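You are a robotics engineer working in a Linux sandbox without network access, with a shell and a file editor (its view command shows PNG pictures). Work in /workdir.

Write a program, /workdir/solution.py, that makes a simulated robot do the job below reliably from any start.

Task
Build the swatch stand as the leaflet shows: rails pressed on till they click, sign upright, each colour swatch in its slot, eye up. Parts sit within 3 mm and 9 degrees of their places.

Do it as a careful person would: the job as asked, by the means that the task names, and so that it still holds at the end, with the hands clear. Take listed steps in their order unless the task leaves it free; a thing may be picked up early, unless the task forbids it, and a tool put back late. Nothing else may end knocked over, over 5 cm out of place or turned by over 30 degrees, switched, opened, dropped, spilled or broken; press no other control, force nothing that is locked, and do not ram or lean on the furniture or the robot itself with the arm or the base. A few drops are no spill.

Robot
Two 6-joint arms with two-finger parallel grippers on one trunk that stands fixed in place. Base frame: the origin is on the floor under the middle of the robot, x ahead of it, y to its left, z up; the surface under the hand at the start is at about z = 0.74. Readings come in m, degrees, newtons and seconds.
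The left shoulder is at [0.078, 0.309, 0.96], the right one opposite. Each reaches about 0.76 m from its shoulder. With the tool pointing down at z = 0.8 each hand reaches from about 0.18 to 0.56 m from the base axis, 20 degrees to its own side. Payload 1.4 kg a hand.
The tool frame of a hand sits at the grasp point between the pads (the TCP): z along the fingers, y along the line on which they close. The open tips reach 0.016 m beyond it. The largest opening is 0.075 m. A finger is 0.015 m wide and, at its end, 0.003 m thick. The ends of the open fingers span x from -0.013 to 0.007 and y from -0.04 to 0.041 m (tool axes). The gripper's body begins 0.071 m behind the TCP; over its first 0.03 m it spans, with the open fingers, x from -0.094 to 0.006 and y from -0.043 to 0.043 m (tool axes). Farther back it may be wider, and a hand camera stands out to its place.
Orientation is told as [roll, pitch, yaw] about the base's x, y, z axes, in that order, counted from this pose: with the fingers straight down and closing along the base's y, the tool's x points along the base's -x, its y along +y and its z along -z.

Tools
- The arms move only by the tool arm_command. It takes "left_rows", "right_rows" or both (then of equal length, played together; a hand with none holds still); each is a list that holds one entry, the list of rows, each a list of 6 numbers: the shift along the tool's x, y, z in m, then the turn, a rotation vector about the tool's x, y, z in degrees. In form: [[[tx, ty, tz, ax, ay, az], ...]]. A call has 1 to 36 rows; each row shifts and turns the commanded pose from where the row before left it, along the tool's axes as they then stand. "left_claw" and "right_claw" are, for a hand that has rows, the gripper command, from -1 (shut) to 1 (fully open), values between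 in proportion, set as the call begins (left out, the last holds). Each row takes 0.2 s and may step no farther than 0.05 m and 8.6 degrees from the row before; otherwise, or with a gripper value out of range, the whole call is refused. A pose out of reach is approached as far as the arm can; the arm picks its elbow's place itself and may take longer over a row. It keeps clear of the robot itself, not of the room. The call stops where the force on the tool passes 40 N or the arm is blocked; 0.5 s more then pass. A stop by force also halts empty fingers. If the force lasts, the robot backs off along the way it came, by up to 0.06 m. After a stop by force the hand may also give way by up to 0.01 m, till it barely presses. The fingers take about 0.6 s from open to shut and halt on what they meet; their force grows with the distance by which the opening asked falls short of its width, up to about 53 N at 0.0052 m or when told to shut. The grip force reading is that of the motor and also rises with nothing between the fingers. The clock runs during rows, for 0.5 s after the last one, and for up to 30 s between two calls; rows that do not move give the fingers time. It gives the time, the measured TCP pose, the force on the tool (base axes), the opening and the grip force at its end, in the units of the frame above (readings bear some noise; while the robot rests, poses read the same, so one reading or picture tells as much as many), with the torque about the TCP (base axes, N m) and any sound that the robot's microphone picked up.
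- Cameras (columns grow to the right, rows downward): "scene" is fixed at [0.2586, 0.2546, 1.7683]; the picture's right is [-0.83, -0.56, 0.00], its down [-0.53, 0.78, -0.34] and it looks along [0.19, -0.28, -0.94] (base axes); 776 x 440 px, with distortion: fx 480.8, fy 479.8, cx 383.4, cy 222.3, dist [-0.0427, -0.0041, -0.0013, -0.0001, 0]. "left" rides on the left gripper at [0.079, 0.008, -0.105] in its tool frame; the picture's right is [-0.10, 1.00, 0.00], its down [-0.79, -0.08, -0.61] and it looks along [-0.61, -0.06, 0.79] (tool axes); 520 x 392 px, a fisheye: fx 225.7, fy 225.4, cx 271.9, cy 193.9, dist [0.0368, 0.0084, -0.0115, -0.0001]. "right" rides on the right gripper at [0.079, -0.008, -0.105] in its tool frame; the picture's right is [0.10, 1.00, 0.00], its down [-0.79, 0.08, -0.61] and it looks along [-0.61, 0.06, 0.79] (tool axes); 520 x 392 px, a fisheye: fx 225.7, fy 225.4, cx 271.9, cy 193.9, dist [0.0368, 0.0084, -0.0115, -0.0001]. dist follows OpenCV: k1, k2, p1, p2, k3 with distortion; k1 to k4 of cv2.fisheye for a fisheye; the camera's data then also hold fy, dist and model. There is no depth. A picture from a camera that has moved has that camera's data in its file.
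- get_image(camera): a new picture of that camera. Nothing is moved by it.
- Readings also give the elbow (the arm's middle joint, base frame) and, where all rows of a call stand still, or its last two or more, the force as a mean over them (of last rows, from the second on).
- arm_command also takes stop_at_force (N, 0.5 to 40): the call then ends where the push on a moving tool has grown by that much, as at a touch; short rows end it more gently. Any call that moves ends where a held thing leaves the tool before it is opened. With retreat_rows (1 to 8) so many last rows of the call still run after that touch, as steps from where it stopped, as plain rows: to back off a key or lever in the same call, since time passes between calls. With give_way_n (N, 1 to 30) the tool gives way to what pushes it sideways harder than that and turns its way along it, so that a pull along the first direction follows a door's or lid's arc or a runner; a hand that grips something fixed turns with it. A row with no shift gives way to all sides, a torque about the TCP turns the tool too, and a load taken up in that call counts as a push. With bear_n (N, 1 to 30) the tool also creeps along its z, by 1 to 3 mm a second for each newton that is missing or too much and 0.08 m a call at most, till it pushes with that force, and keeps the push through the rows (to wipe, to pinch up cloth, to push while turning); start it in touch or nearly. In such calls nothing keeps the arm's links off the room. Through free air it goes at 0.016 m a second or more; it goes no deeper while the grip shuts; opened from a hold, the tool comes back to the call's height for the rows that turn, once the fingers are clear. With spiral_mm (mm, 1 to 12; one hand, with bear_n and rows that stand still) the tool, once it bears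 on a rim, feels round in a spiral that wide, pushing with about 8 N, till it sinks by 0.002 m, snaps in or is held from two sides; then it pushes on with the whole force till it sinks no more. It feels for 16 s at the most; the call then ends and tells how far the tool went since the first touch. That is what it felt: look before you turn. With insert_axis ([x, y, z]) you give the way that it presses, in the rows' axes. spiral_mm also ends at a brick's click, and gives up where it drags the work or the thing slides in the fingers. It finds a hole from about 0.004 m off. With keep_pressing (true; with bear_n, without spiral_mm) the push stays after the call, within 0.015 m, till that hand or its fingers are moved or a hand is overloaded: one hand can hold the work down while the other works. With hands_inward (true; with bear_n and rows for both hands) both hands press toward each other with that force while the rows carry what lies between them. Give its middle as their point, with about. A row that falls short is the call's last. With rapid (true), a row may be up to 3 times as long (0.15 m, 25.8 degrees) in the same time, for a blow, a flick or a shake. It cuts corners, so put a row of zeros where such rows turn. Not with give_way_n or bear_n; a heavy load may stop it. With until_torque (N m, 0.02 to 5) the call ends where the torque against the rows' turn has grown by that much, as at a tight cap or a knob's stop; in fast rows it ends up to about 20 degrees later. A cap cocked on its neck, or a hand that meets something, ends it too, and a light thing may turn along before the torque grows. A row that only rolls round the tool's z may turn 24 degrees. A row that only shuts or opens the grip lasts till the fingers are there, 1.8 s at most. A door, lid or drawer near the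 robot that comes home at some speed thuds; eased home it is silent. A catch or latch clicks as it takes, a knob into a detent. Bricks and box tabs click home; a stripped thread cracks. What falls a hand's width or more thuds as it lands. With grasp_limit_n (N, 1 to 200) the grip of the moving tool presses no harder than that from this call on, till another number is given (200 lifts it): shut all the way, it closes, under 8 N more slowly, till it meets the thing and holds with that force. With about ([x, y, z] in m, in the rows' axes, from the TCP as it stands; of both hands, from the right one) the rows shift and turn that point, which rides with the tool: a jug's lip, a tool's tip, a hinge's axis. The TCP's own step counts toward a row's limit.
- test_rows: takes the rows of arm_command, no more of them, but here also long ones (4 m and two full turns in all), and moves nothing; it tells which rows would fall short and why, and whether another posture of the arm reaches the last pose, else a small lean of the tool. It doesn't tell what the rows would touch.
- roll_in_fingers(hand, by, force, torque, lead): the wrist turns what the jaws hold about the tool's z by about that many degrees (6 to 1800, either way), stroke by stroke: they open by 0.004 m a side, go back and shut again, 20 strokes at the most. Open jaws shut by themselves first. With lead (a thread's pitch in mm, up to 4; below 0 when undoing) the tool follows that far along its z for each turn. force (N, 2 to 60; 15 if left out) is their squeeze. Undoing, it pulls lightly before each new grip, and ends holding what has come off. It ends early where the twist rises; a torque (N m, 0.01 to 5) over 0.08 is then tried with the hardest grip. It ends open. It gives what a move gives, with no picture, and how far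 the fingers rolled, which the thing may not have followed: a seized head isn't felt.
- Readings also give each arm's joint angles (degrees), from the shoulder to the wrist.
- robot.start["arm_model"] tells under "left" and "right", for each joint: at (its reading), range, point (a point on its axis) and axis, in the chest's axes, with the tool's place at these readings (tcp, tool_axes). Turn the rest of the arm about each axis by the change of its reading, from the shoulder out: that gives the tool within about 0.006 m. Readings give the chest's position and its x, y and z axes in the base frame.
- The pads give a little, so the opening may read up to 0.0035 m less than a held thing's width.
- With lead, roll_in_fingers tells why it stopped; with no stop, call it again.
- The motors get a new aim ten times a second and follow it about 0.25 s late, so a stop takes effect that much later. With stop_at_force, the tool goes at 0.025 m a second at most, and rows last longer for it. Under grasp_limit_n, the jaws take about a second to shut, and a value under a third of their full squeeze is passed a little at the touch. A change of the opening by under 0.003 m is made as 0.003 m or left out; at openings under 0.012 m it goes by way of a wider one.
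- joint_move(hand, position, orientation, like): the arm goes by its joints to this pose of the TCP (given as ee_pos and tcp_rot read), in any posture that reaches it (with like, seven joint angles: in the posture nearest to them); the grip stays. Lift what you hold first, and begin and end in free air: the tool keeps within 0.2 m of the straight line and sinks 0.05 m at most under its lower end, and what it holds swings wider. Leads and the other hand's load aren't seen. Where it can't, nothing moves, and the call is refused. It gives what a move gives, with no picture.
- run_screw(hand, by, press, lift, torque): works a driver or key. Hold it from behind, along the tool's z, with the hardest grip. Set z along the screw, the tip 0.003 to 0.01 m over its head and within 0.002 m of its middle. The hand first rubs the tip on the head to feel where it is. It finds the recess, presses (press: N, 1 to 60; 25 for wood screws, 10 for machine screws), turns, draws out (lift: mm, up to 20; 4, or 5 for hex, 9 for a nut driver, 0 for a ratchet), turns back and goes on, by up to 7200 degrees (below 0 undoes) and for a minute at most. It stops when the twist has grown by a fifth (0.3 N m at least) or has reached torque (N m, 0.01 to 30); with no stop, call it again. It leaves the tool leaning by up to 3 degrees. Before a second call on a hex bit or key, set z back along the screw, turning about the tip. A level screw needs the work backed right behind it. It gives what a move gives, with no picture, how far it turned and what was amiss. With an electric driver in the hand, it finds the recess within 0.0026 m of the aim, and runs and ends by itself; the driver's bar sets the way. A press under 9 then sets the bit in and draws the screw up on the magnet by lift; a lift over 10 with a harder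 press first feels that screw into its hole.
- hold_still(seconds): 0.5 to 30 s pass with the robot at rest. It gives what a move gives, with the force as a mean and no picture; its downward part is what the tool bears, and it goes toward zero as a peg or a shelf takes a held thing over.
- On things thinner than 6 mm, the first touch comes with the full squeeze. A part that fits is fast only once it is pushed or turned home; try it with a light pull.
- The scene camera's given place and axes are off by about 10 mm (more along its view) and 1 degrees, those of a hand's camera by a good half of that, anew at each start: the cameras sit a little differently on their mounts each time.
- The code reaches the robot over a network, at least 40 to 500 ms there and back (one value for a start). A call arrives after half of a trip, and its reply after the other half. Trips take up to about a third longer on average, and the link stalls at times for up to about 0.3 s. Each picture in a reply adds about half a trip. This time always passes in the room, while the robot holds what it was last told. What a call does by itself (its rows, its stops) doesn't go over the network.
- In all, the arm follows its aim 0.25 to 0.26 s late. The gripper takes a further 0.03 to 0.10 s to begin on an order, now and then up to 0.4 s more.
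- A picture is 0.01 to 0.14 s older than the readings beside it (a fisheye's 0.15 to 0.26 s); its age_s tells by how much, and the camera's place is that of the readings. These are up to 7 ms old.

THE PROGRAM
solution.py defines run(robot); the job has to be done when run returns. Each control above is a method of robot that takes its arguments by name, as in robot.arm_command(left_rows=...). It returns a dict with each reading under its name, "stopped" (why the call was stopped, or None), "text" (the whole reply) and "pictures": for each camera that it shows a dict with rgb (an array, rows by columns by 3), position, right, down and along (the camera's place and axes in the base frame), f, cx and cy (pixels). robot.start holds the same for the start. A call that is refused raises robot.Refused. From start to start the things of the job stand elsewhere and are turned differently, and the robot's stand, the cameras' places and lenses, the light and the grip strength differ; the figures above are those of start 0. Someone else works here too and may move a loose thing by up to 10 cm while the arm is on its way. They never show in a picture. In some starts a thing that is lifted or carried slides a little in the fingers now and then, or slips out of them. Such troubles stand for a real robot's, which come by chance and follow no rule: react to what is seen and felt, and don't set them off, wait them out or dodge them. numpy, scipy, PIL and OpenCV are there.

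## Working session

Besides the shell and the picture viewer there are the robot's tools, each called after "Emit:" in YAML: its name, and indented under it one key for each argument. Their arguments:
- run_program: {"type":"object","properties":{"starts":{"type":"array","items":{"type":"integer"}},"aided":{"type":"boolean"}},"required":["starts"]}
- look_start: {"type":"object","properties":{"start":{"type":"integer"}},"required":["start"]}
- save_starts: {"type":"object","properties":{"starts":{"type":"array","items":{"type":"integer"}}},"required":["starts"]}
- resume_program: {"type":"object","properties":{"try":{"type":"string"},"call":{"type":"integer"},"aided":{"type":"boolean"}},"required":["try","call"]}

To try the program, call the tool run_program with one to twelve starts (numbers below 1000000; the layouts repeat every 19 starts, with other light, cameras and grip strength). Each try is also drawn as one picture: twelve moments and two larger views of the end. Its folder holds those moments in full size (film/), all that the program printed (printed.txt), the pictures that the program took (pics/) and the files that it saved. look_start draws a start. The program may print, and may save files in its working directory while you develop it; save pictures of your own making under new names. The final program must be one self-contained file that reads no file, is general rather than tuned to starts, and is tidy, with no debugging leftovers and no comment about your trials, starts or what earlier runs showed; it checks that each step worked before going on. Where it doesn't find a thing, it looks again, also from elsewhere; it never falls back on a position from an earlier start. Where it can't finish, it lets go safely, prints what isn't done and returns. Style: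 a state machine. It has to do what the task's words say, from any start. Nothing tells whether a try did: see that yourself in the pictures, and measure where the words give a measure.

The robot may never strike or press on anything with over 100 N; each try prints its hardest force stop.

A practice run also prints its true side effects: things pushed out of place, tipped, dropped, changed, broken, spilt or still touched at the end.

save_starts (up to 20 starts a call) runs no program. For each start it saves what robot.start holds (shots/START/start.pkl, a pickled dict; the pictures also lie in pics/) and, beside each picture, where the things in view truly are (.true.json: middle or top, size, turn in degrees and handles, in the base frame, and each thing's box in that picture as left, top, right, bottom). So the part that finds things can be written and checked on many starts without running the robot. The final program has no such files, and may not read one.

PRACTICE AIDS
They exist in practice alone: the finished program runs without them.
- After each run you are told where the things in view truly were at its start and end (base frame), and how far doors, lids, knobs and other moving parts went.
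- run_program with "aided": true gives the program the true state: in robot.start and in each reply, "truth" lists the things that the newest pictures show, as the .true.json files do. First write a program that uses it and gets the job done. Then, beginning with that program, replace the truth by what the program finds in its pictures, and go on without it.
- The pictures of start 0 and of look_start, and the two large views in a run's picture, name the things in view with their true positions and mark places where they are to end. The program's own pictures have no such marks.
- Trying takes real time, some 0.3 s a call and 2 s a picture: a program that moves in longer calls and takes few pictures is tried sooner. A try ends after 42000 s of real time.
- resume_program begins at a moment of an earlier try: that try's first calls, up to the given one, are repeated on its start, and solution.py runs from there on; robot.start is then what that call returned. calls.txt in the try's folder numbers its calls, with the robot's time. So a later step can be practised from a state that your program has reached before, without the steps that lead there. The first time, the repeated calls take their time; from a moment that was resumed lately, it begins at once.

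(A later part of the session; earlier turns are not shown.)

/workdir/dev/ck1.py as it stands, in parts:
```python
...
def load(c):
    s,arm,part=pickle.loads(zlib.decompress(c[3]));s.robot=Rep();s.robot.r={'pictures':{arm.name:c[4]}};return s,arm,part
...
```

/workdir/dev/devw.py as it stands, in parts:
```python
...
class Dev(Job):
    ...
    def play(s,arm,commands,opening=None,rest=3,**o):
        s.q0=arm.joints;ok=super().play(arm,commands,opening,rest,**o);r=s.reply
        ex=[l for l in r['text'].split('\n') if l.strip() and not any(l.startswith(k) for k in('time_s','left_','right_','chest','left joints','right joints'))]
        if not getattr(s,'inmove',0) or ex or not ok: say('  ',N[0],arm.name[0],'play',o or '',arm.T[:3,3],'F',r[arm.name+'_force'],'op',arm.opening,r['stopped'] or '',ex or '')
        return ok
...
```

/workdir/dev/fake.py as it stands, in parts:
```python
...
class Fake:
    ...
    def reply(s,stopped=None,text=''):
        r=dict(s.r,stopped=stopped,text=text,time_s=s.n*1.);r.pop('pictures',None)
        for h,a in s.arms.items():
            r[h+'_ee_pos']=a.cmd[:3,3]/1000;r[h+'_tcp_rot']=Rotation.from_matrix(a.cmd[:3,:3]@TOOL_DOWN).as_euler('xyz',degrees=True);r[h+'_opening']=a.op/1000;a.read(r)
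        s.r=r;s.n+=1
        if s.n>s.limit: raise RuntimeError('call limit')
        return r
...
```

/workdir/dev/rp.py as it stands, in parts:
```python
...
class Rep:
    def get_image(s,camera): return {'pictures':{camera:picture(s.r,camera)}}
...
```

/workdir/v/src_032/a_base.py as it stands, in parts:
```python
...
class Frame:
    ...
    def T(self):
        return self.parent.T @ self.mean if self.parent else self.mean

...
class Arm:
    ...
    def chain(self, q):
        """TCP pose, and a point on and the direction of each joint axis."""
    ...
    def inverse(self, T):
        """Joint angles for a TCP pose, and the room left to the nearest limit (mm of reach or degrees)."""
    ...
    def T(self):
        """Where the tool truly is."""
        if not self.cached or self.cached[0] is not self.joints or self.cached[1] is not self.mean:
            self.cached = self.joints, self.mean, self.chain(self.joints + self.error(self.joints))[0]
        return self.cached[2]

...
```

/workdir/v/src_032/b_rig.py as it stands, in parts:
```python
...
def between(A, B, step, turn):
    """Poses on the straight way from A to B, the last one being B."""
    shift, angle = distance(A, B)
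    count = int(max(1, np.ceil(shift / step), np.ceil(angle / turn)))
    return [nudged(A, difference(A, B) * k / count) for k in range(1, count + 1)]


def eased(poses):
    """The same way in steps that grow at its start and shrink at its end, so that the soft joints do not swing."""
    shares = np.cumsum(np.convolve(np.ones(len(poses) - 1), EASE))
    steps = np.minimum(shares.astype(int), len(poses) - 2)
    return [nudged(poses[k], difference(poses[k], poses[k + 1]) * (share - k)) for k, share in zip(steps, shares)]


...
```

View /workdir/v/a.png

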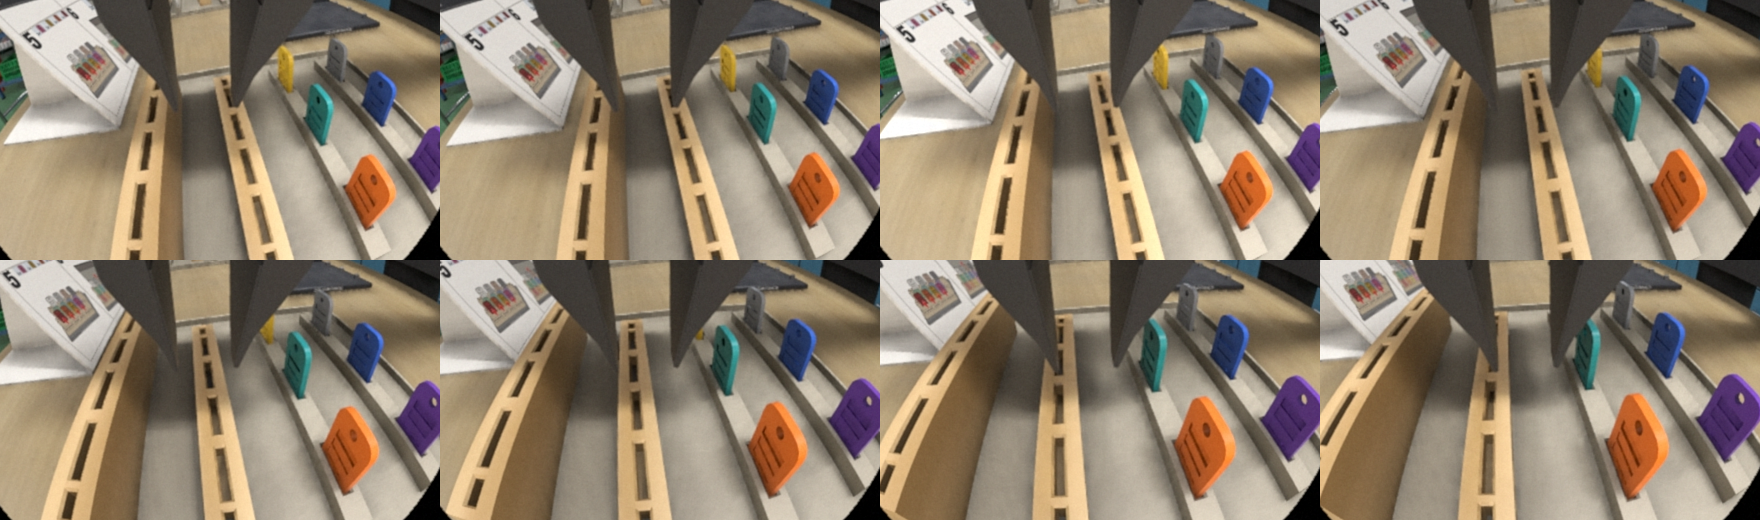

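```bash
cd /workdir; cat dev/resume.txt 2>/dev/null; cat > solution.py <<'E'
import sys;sys.path[:0]=['/workdir/dev','/workdir/src']
from devw import *
def run(robot):
    s,_=pickle.load(open('/workdir/runs/032_start303/ck_0045_pick.pk','rb'));s.__class__=Job;s.robot=robot;arm=s.arms[0]
    def pic(): return cv2.GaussianBlur(robot.get_image(camera='left')['pictures']['left']['rgb'].mean(2).astype(np.float32)[20:130,100:420],(0,0),1)
    s.play(arm,between(arm.command,arm.chain(np.array([0,55,42,75,-19,-92.]))[0],30,6))
    for sh,el,w in((60,42,84),(64,35,84),(66,30,84),(68,25,84),(68,25,78),(68,25,70),(70,21,70),(68,25,81),(60,42,70),(76,25,84),(76,25,78),(74,30,84),(72,35,84)):
        q=np.array([0,sh,el,w,-19,-92.]);s.play(arm,eased([arm.command]+[arm.chain(x)[0] for x in np.linspace(arm.inverse(arm.command)[0],q,4)[1:]]))
        j=s.reply['left_joint angles'];F=s.reply['left_force'];ims=[]
        for k in range(3): time.sleep(.3+.6*(k>0));ims.append(pic())
        print((sh,el,w),j[1],j[3],j[4],F,'z',arm.T[2,3].round(),[np.round(cv2.phaseCorrelate(a.copy(),b.copy(),cv2.createHanningWindow(a.shape[::-1],cv2.CV_32F))[0],1).tolist() for a,b in zip(ims,ims[1:])],[round(float(np.abs(a-b).mean()),1) for a,b in zip(ims,ims[1:])])
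E
```

```text
(no output)
```

Emit:
resume_program:
  try: "032_start303"
  call: 45
  aided: true

```text
start 303: the program ran to its end; ended at 216 s after 53 calls; force stops 0; side effects: sw teal is still touched; picture: runs/034_start303/film.png
truly, at the start (base frame, m): swatch stand plinth middle [0.496, -0.018, 0.753], turned -104.0 degrees; colour swatch middle [0.435, -0.375, 0.769], turned -90.0 degrees; colour swatch middle [0.502, 0.354, 0.769], turned -91.0 degrees; colour swatch middle [0.5, 0.214, 0.769], turned -91.0 degrees; colour swatch middle [0.495, -0.235, 0.769], turned -90.0 degrees; colour swatch middle [0.435, -0.235, 0.769], turned -90.0 degrees; colour swatch middle [0.501, 0.284, 0.769], turned -91.0 degrees; colour swatch middle [0.441, 0.285, 0.769], turned -91.0 degrees; colour swatch middle [0.442, 0.355, 0.769], turned -91.0 degrees; colour swatch middle [0.495, -0.305, 0.769], turned -90.0 degrees; colour swatch middle [0.44, 0.215, 0.769], turned -91.0 degrees; colour swatch middle [0.435, -0.305, 0.769], turned -90.0 degrees; colour swatch middle [0.495, -0.375, 0.769], turned -90.0 degrees; header sign middle [0.62, -0.305, 0.808], turned -90.0 degrees; low rail middle [0.561, 0.283, 0.752], turned -91.0 degrees; middle rail middle [0.546, -0.331, 0.755], turned -88.0 degrees
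truly, at the end (base frame, m): swatch stand plinth middle [0.349, -0.004, 0.753], turned -178.0 degrees; colour swatch middle [0.435, -0.375, 0.769], turned -90.0 degrees; colour swatch middle [0.5, 0.354, 0.769], turned -91.0 degrees; colour swatch middle [0.498, 0.214, 0.769], turned -91.0 degrees; colour swatch middle [0.495, -0.235, 0.769], turned -90.0 degrees; colour swatch middle [0.435, -0.235, 0.769], turned -90.0 degrees; colour swatch middle [0.498, 0.284, 0.769], turned -91.0 degrees; colour swatch middle [0.439, 0.285, 0.769], turned -91.0 degrees; colour swatch middle [0.44, 0.355, 0.769], turned -91.0 degrees; colour swatch middle [0.495, -0.305, 0.769], turned -90.0 degrees; colour swatch middle [0.438, 0.215, 0.769], turned -91.0 degrees; colour swatch middle [0.435, -0.305, 0.769], turned -90.0 degrees; colour swatch middle [0.495, -0.375, 0.769], turned -90.0 degrees; header sign middle [0.62, -0.305, 0.808], turned -90.0 degrees; low rail middle [0.559, 0.283, 0.752], turned -91.0 degrees; middle rail middle [0.546, -0.331, 0.755], turned -88.0 degrees
(60, 42, 84) 60.0 41.6 84.1 [-0.1, -0.1, 0.4] z 858.0 [[0.1, 0.0], [0.1, 0.1]] [18.3, 1.7]
(64, 35, 84) 65.5 31.9 86.4 [6.9, 1.1, 1.3] z 854.0 [[0.2, 0.1], [0.1, 0.1]] [1.9, 5.5]
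(66, 30, 84) 67.0 28.1 85.2 [6.5, -0.3, 0.8] z 859.0 [[0.1, 0.0], [0.1, -0.1]] [8.0, 6.0]
(68, 25, 84) 69.8 21.3 86.3 [9.0, 0.0, -0.9] z 866.0 [[15.2, 1.3], [0.1, 0.1]] [29.8, 2.0]
(68, 25, 78) 66.7 26.4 76.9 [-13.2, -0.9, -1.3] z 877.0 [[-1.6, -0.1], [-0.1, 0.0]] [9.3, 4.6]
(68, 25, 70) 69.7 21.2 71.9 [5.3, -0.4, 0.6] z 883.0 [[0.1, -0.0], [0.2, 0.0]] [3.7, 3.9]
(70, 21, 70) 71.6 18.3 71.6 [3.7, -0.2, -0.5] z 881.0 [[-6.4, -0.4], [-19.7, -0.3]] [17.9, 26.5]
(68, 25, 81) 69.1 25.1 81.6 [-10.1, -0.9, -1.1] z 857.0 [[-0.2, -0.2], [-0.1, -0.0]] [10.9, 11.7]
(60, 42, 70) 58.5 42.7 68.5 [-15.8, -0.4, -1.6] z 875.0 [[-70.2, -10.1], [44.8, -4.3]] [53.1, 40.4]
(76, 25, 84) 79.8 21.8 87.2 [9.8, 0.8, -2.1] z 773.0 [[-75.2, 0.6], [62.2, 14.7]] [38.0, 49.5]
(76, 25, 78) 76.6 23.2 78.6 [-8.2, -0.3, 0.6] z 797.0 [[-0.3, -0.0], [-0.2, -0.1]] [6.9, 7.2]
(74, 30, 84) 73.0 29.0 79.3 [-11.0, -1.0, -0.3] z 802.0 [[2.3, -9.2], [0.0, -0.0]] [19.7, 11.3]
(72, 35, 84) 70.8 35.3 80.9 [-14.3, 0.2, -0.4] z 793.0 [[-0.0, 0.1], [0.0, 0.0]] [8.0, 4.8]
```

```bash
cd /workdir; cat > solution.py <<'E'
import sys;sys.path[:0]=['/workdir/dev','/workdir/src']
from devw import *
def run(robot):
    s,_=pickle.load(open('/workdir/runs/032_start303/ck_0045_pick.pk','rb'));s.__class__=Job;s.robot=robot;arm=s.arms[0];out=[]
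    s.play(arm,between(arm.command,arm.chain(np.array([0,55,42,75,-19,-92.]))[0],30,6))
    for sh,el,w in((60,42,84),(64,35,84),(66,30,84),(68,25,84),(68,25,78),(68,25,70),(70,21,70),(68,25,81),(60,42,70),(60,42,75)):
        q=np.array([0,sh,el,w,-19,-92.]);s.play(arm,eased([arm.command]+[arm.chain(x)[0] for x in np.linspace(arm.inverse(arm.command)[0],q,4)[1:]]))
        row=[]
        for k in range(9):
            time.sleep(.15);p=robot.get_image(camera='left')['pictures']['left'];row.append(p)
        out.append(((sh,el,w),s.reply,row))
    pickle.dump(out,open('/workdir/v/swing.pk','wb'))
E
```

```text
(no output)
```

Emit:
resume_program:
  try: "032_start303"
  call: 45
  aided: true

```text
start 303: the program ran to its end; ended at 201 s after 101 calls; force stops 0; side effects: none; picture: runs/035_start303/film.png
truly, at the start (base frame, m): swatch stand plinth middle [0.496, -0.018, 0.753], turned -104.0 degrees; colour swatch middle [0.435, -0.375, 0.769], turned -90.0 degrees; colour swatch middle [0.502, 0.354, 0.769], turned -91.0 degrees; colour swatch middle [0.5, 0.214, 0.769], turned -91.0 degrees; colour swatch middle [0.495, -0.235, 0.769], turned -90.0 degrees; colour swatch middle [0.435, -0.235, 0.769], turned -90.0 degrees; colour swatch middle [0.501, 0.284, 0.769], turned -91.0 degrees; colour swatch middle [0.441, 0.285, 0.769], turned -91.0 degrees; colour swatch middle [0.442, 0.355, 0.769], turned -91.0 degrees; colour swatch middle [0.495, -0.305, 0.769], turned -90.0 degrees; colour swatch middle [0.44, 0.215, 0.769], turned -91.0 degrees; colour swatch middle [0.435, -0.305, 0.769], turned -90.0 degrees; colour swatch middle [0.495, -0.375, 0.769], turned -90.0 degrees; header sign middle [0.62, -0.305, 0.808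], turned -90.0 degrees; low rail middle [0.561, 0.283, 0.752], turned -91.0 degrees; middle rail middle [0.546, -0.331, 0.755], turned -88.0 degrees
truly, at the end (base frame, m): swatch stand plinth middle [0.349, -0.004, 0.753], turned -178.0 degrees; colour swatch middle [0.435, -0.375, 0.769], turned -90.0 degrees; colour swatch middle [0.502, 0.354, 0.769], turned -91.0 degrees; colour swatch middle [0.5, 0.214, 0.769], turned -91.0 degrees; colour swatch middle [0.495, -0.235, 0.769], turned -90.0 degrees; colour swatch middle [0.435, -0.235, 0.769], turned -90.0 degrees; colour swatch middle [0.501, 0.284, 0.769], turned -91.0 degrees; colour swatch middle [0.441, 0.285, 0.769], turned -91.0 degrees; colour swatch middle [0.442, 0.355, 0.769], turned -91.0 degrees; colour swatch middle [0.495, -0.305, 0.769], turned -90.0 degrees; colour swatch middle [0.44, 0.215, 0.769], turned -91.0 degrees; colour swatch middle [0.435, -0.305, 0.769], turned -90.0 degrees; colour swatch middle [0.495, -0.375, 0.769], turned -90.0 degrees; header sign middle [0.62, -0.305, 0.808], turned -90.0 degrees; low rail middle [0.561, 0.283, 0.752], turned -91.0 degrees; middle rail middle [0.546, -0.331, 0.755], turned -88.0 degrees
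```

View /workdir/v/a.png

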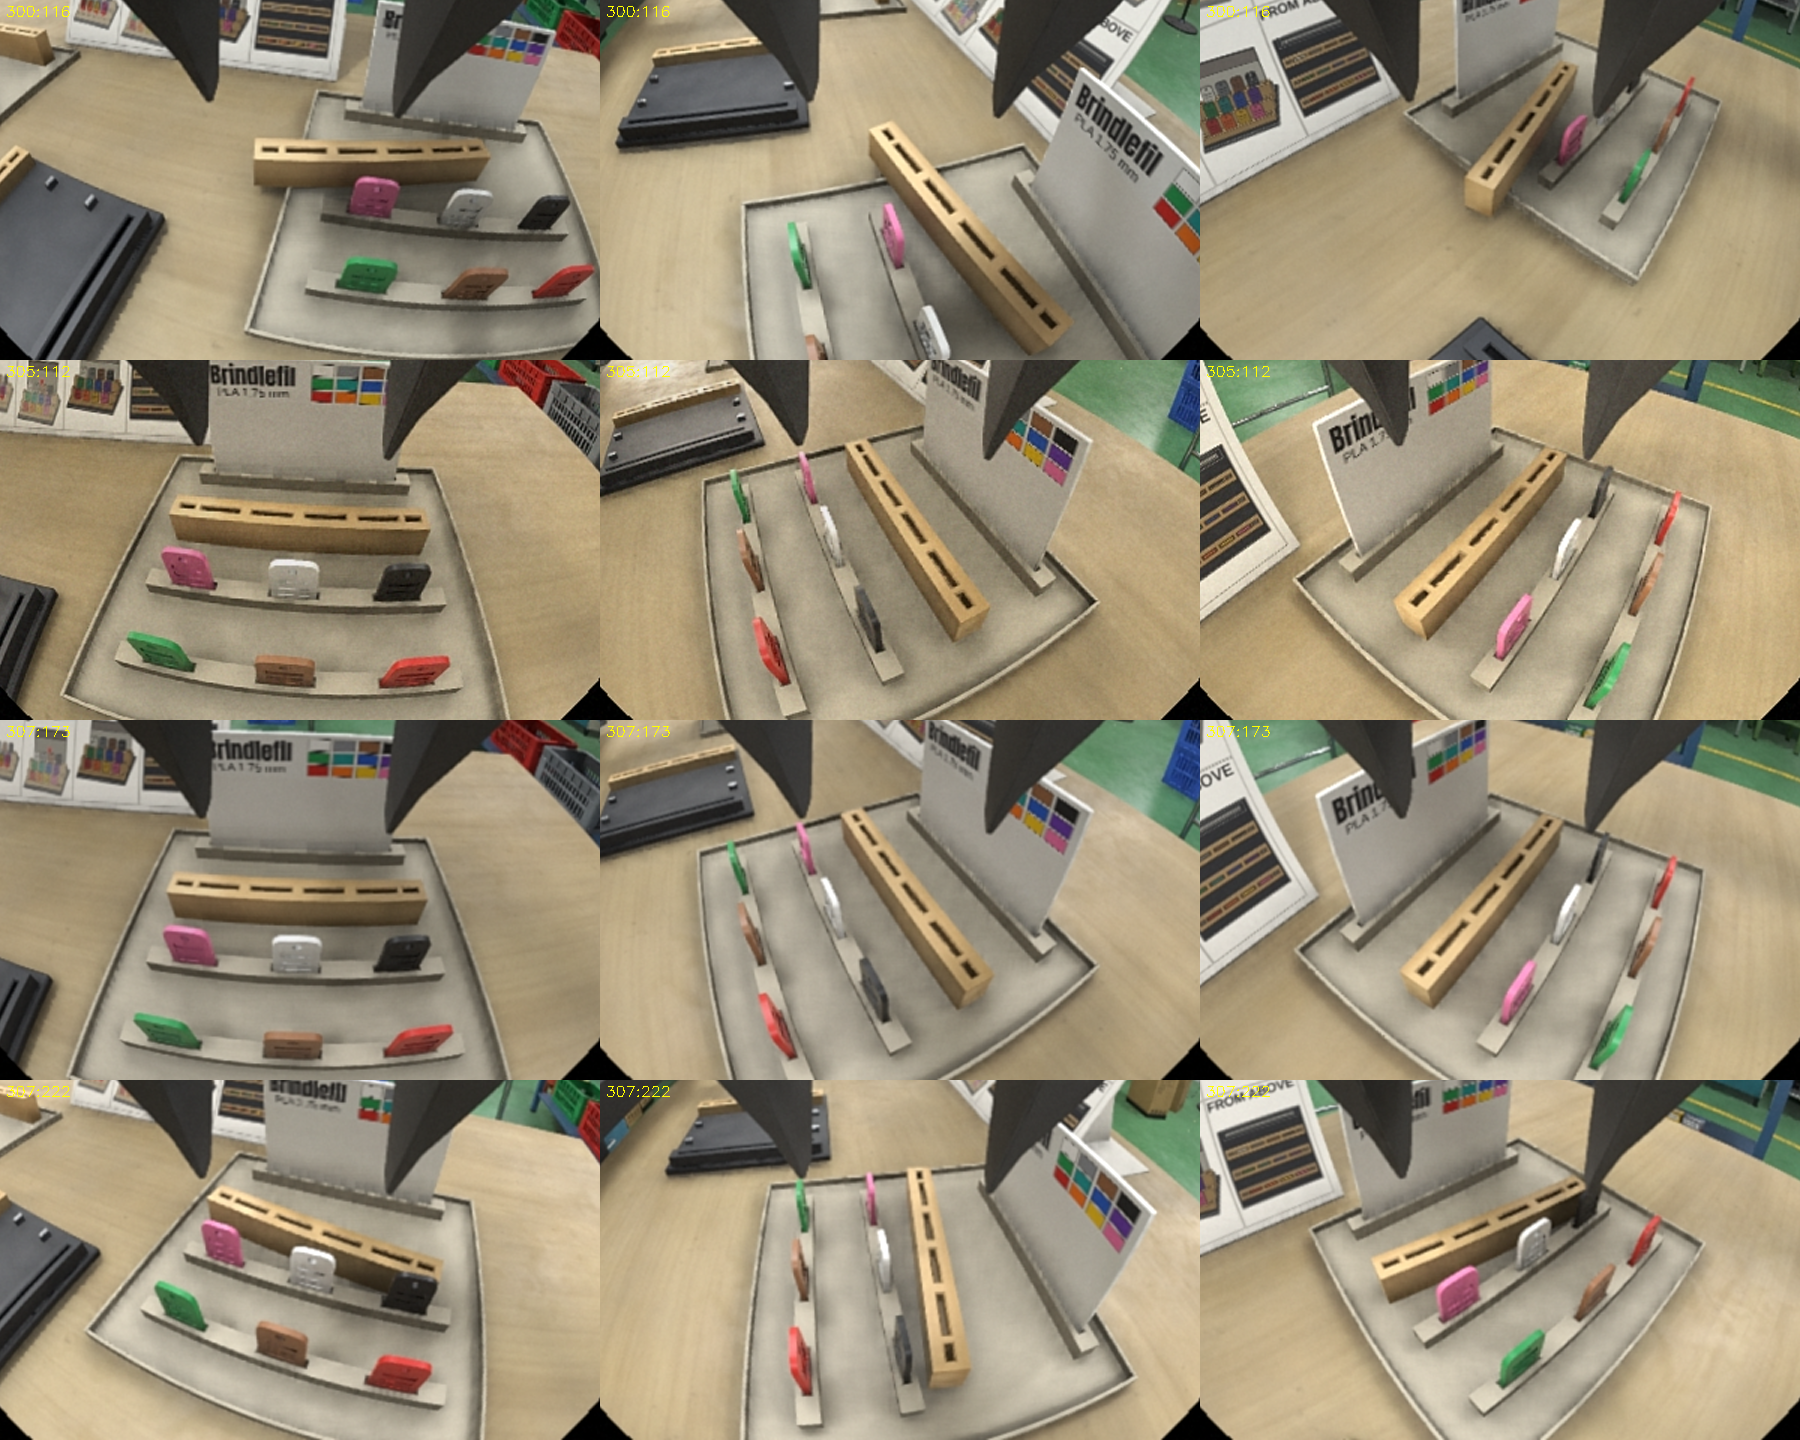

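View /workdir/v/a.png

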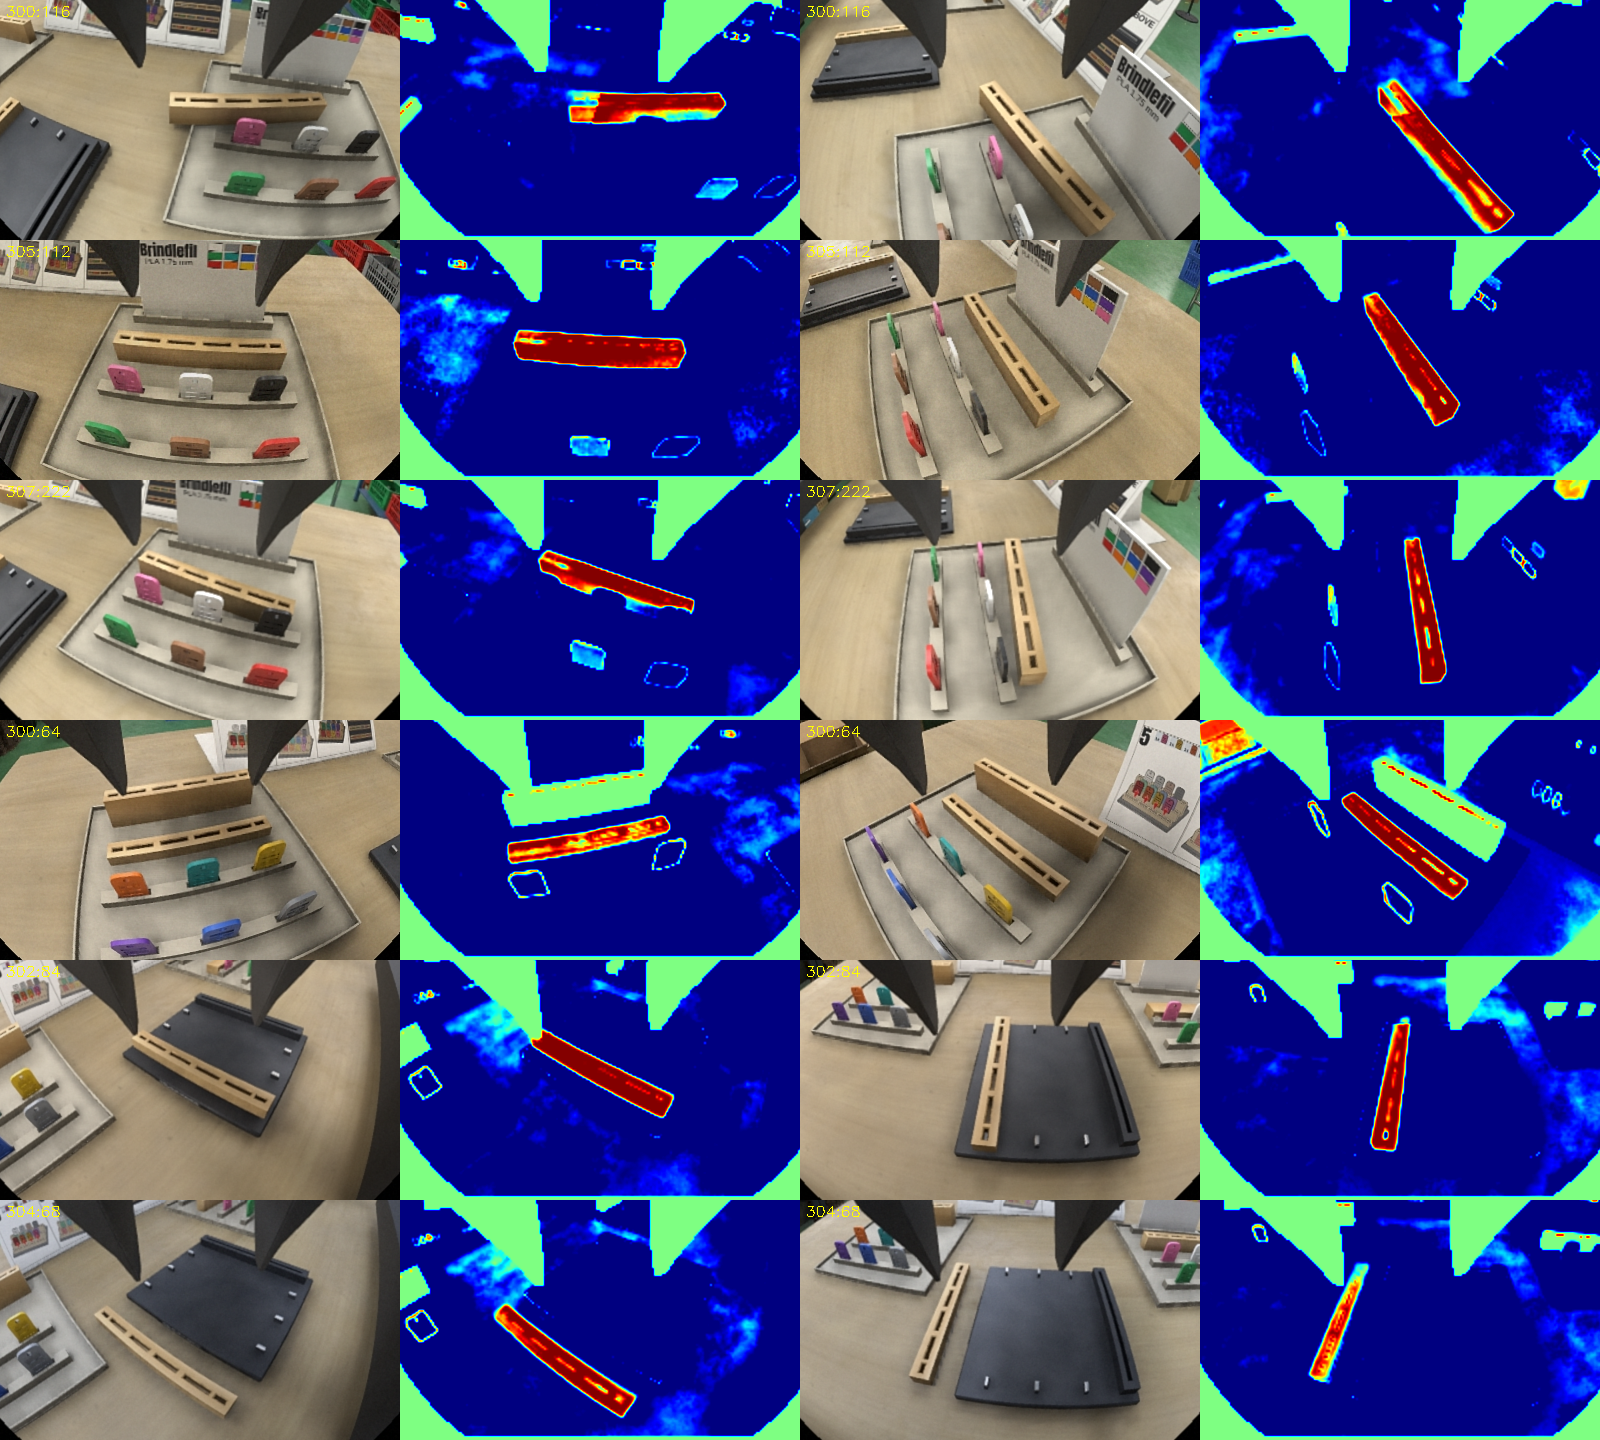

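```bash
cd /workdir; cp -r src v/src_036; printf "import sys;sys.path.insert(0,'/workdir/dev')\nfrom drop import run\n" > solution.py; cat dev/stub.sh; cat dev/sm.py; mkdir -p v/loc032; df -h /workdir | tail -1; du -sh runs
```

```text
printf "import sys;sys.path.insert(0,'/workdir/dev')\nfrom devw import run\n" > /workdir/solution.py
"""sm.py run [v]: one line per part"""
import sys,glob,re
for d in sorted(glob.glob(f'/workdir/runs/{sys.argv[1]}*')):
    L=open(d+'/say.txt').read().split('\n');print('**',d.split('/')[-1]);line='';n=0;cur=None
    for l in L:
        if l.startswith('=='): n=l.split()[1];st=l.split()[2]
        if '# grasp' in l:
            w=l.split();line+=f" ; {n} {w[2][:4]}{'R' if w[3]=='rail' else ''} {[x for x in w if x in('left','right')][0][0]}"
        elif '# in ' in l: line+=' in'+re.findall(r'-?[\d.]+',l)[2]
        elif '# felt' in l: line+=' f'+re.findall(r'-?[\d.]+',l)[4]
        elif '# left' in l: w=re.findall(r'-?[\d.]+',l);line+=f' |{w[0]} z{w[3]} r{w[4]}' if st!='inspect' else f' i{w[0][1:]}/{w[3]}'
        elif 'heard' in l: line+=' <'+re.search(r"heard: ([^']*)",l)[1]+'>'
        elif 'TROUBLE' in l: line+=f' !{n} {st}: '+l.split('TROUBLE ')[1]+'!'
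        elif '# located' in l: line+=' loc '+' '.join(l.split()[2:5])
        elif '# DROP' in l: line+=' DROP '+' '.join(l.split()[4:])
        elif '# plan' in l: line+=' draw-'+l.split()[2][0]
        elif 'stopped' in l: line+=' STOP@'+l.split()[0]
        elif 'Error' in l or l.startswith('end'): line+='\n'+l
    if len(sys.argv)<3: line=re.sub(r' ; \d+ \w+ [lr] in-?[0-3]\.\d? (<snap>|\|0\.[6-9]\d? z\S+ r\S+)(?= ;| i| draw)','.',line);line=re.sub(r' i\.[6-9]\d?/-?[0-2]\.\d?',',',line);line=re.sub(r'( loc [a-z ]+ 0.0( \S+)??)(?= loc| !)','~',line)
    print(line[:900]+(' ... '+line[-70:] if len(line)>900 else ''))
/dev/vda        252G   20G   63G  24% /
15G	runs
```

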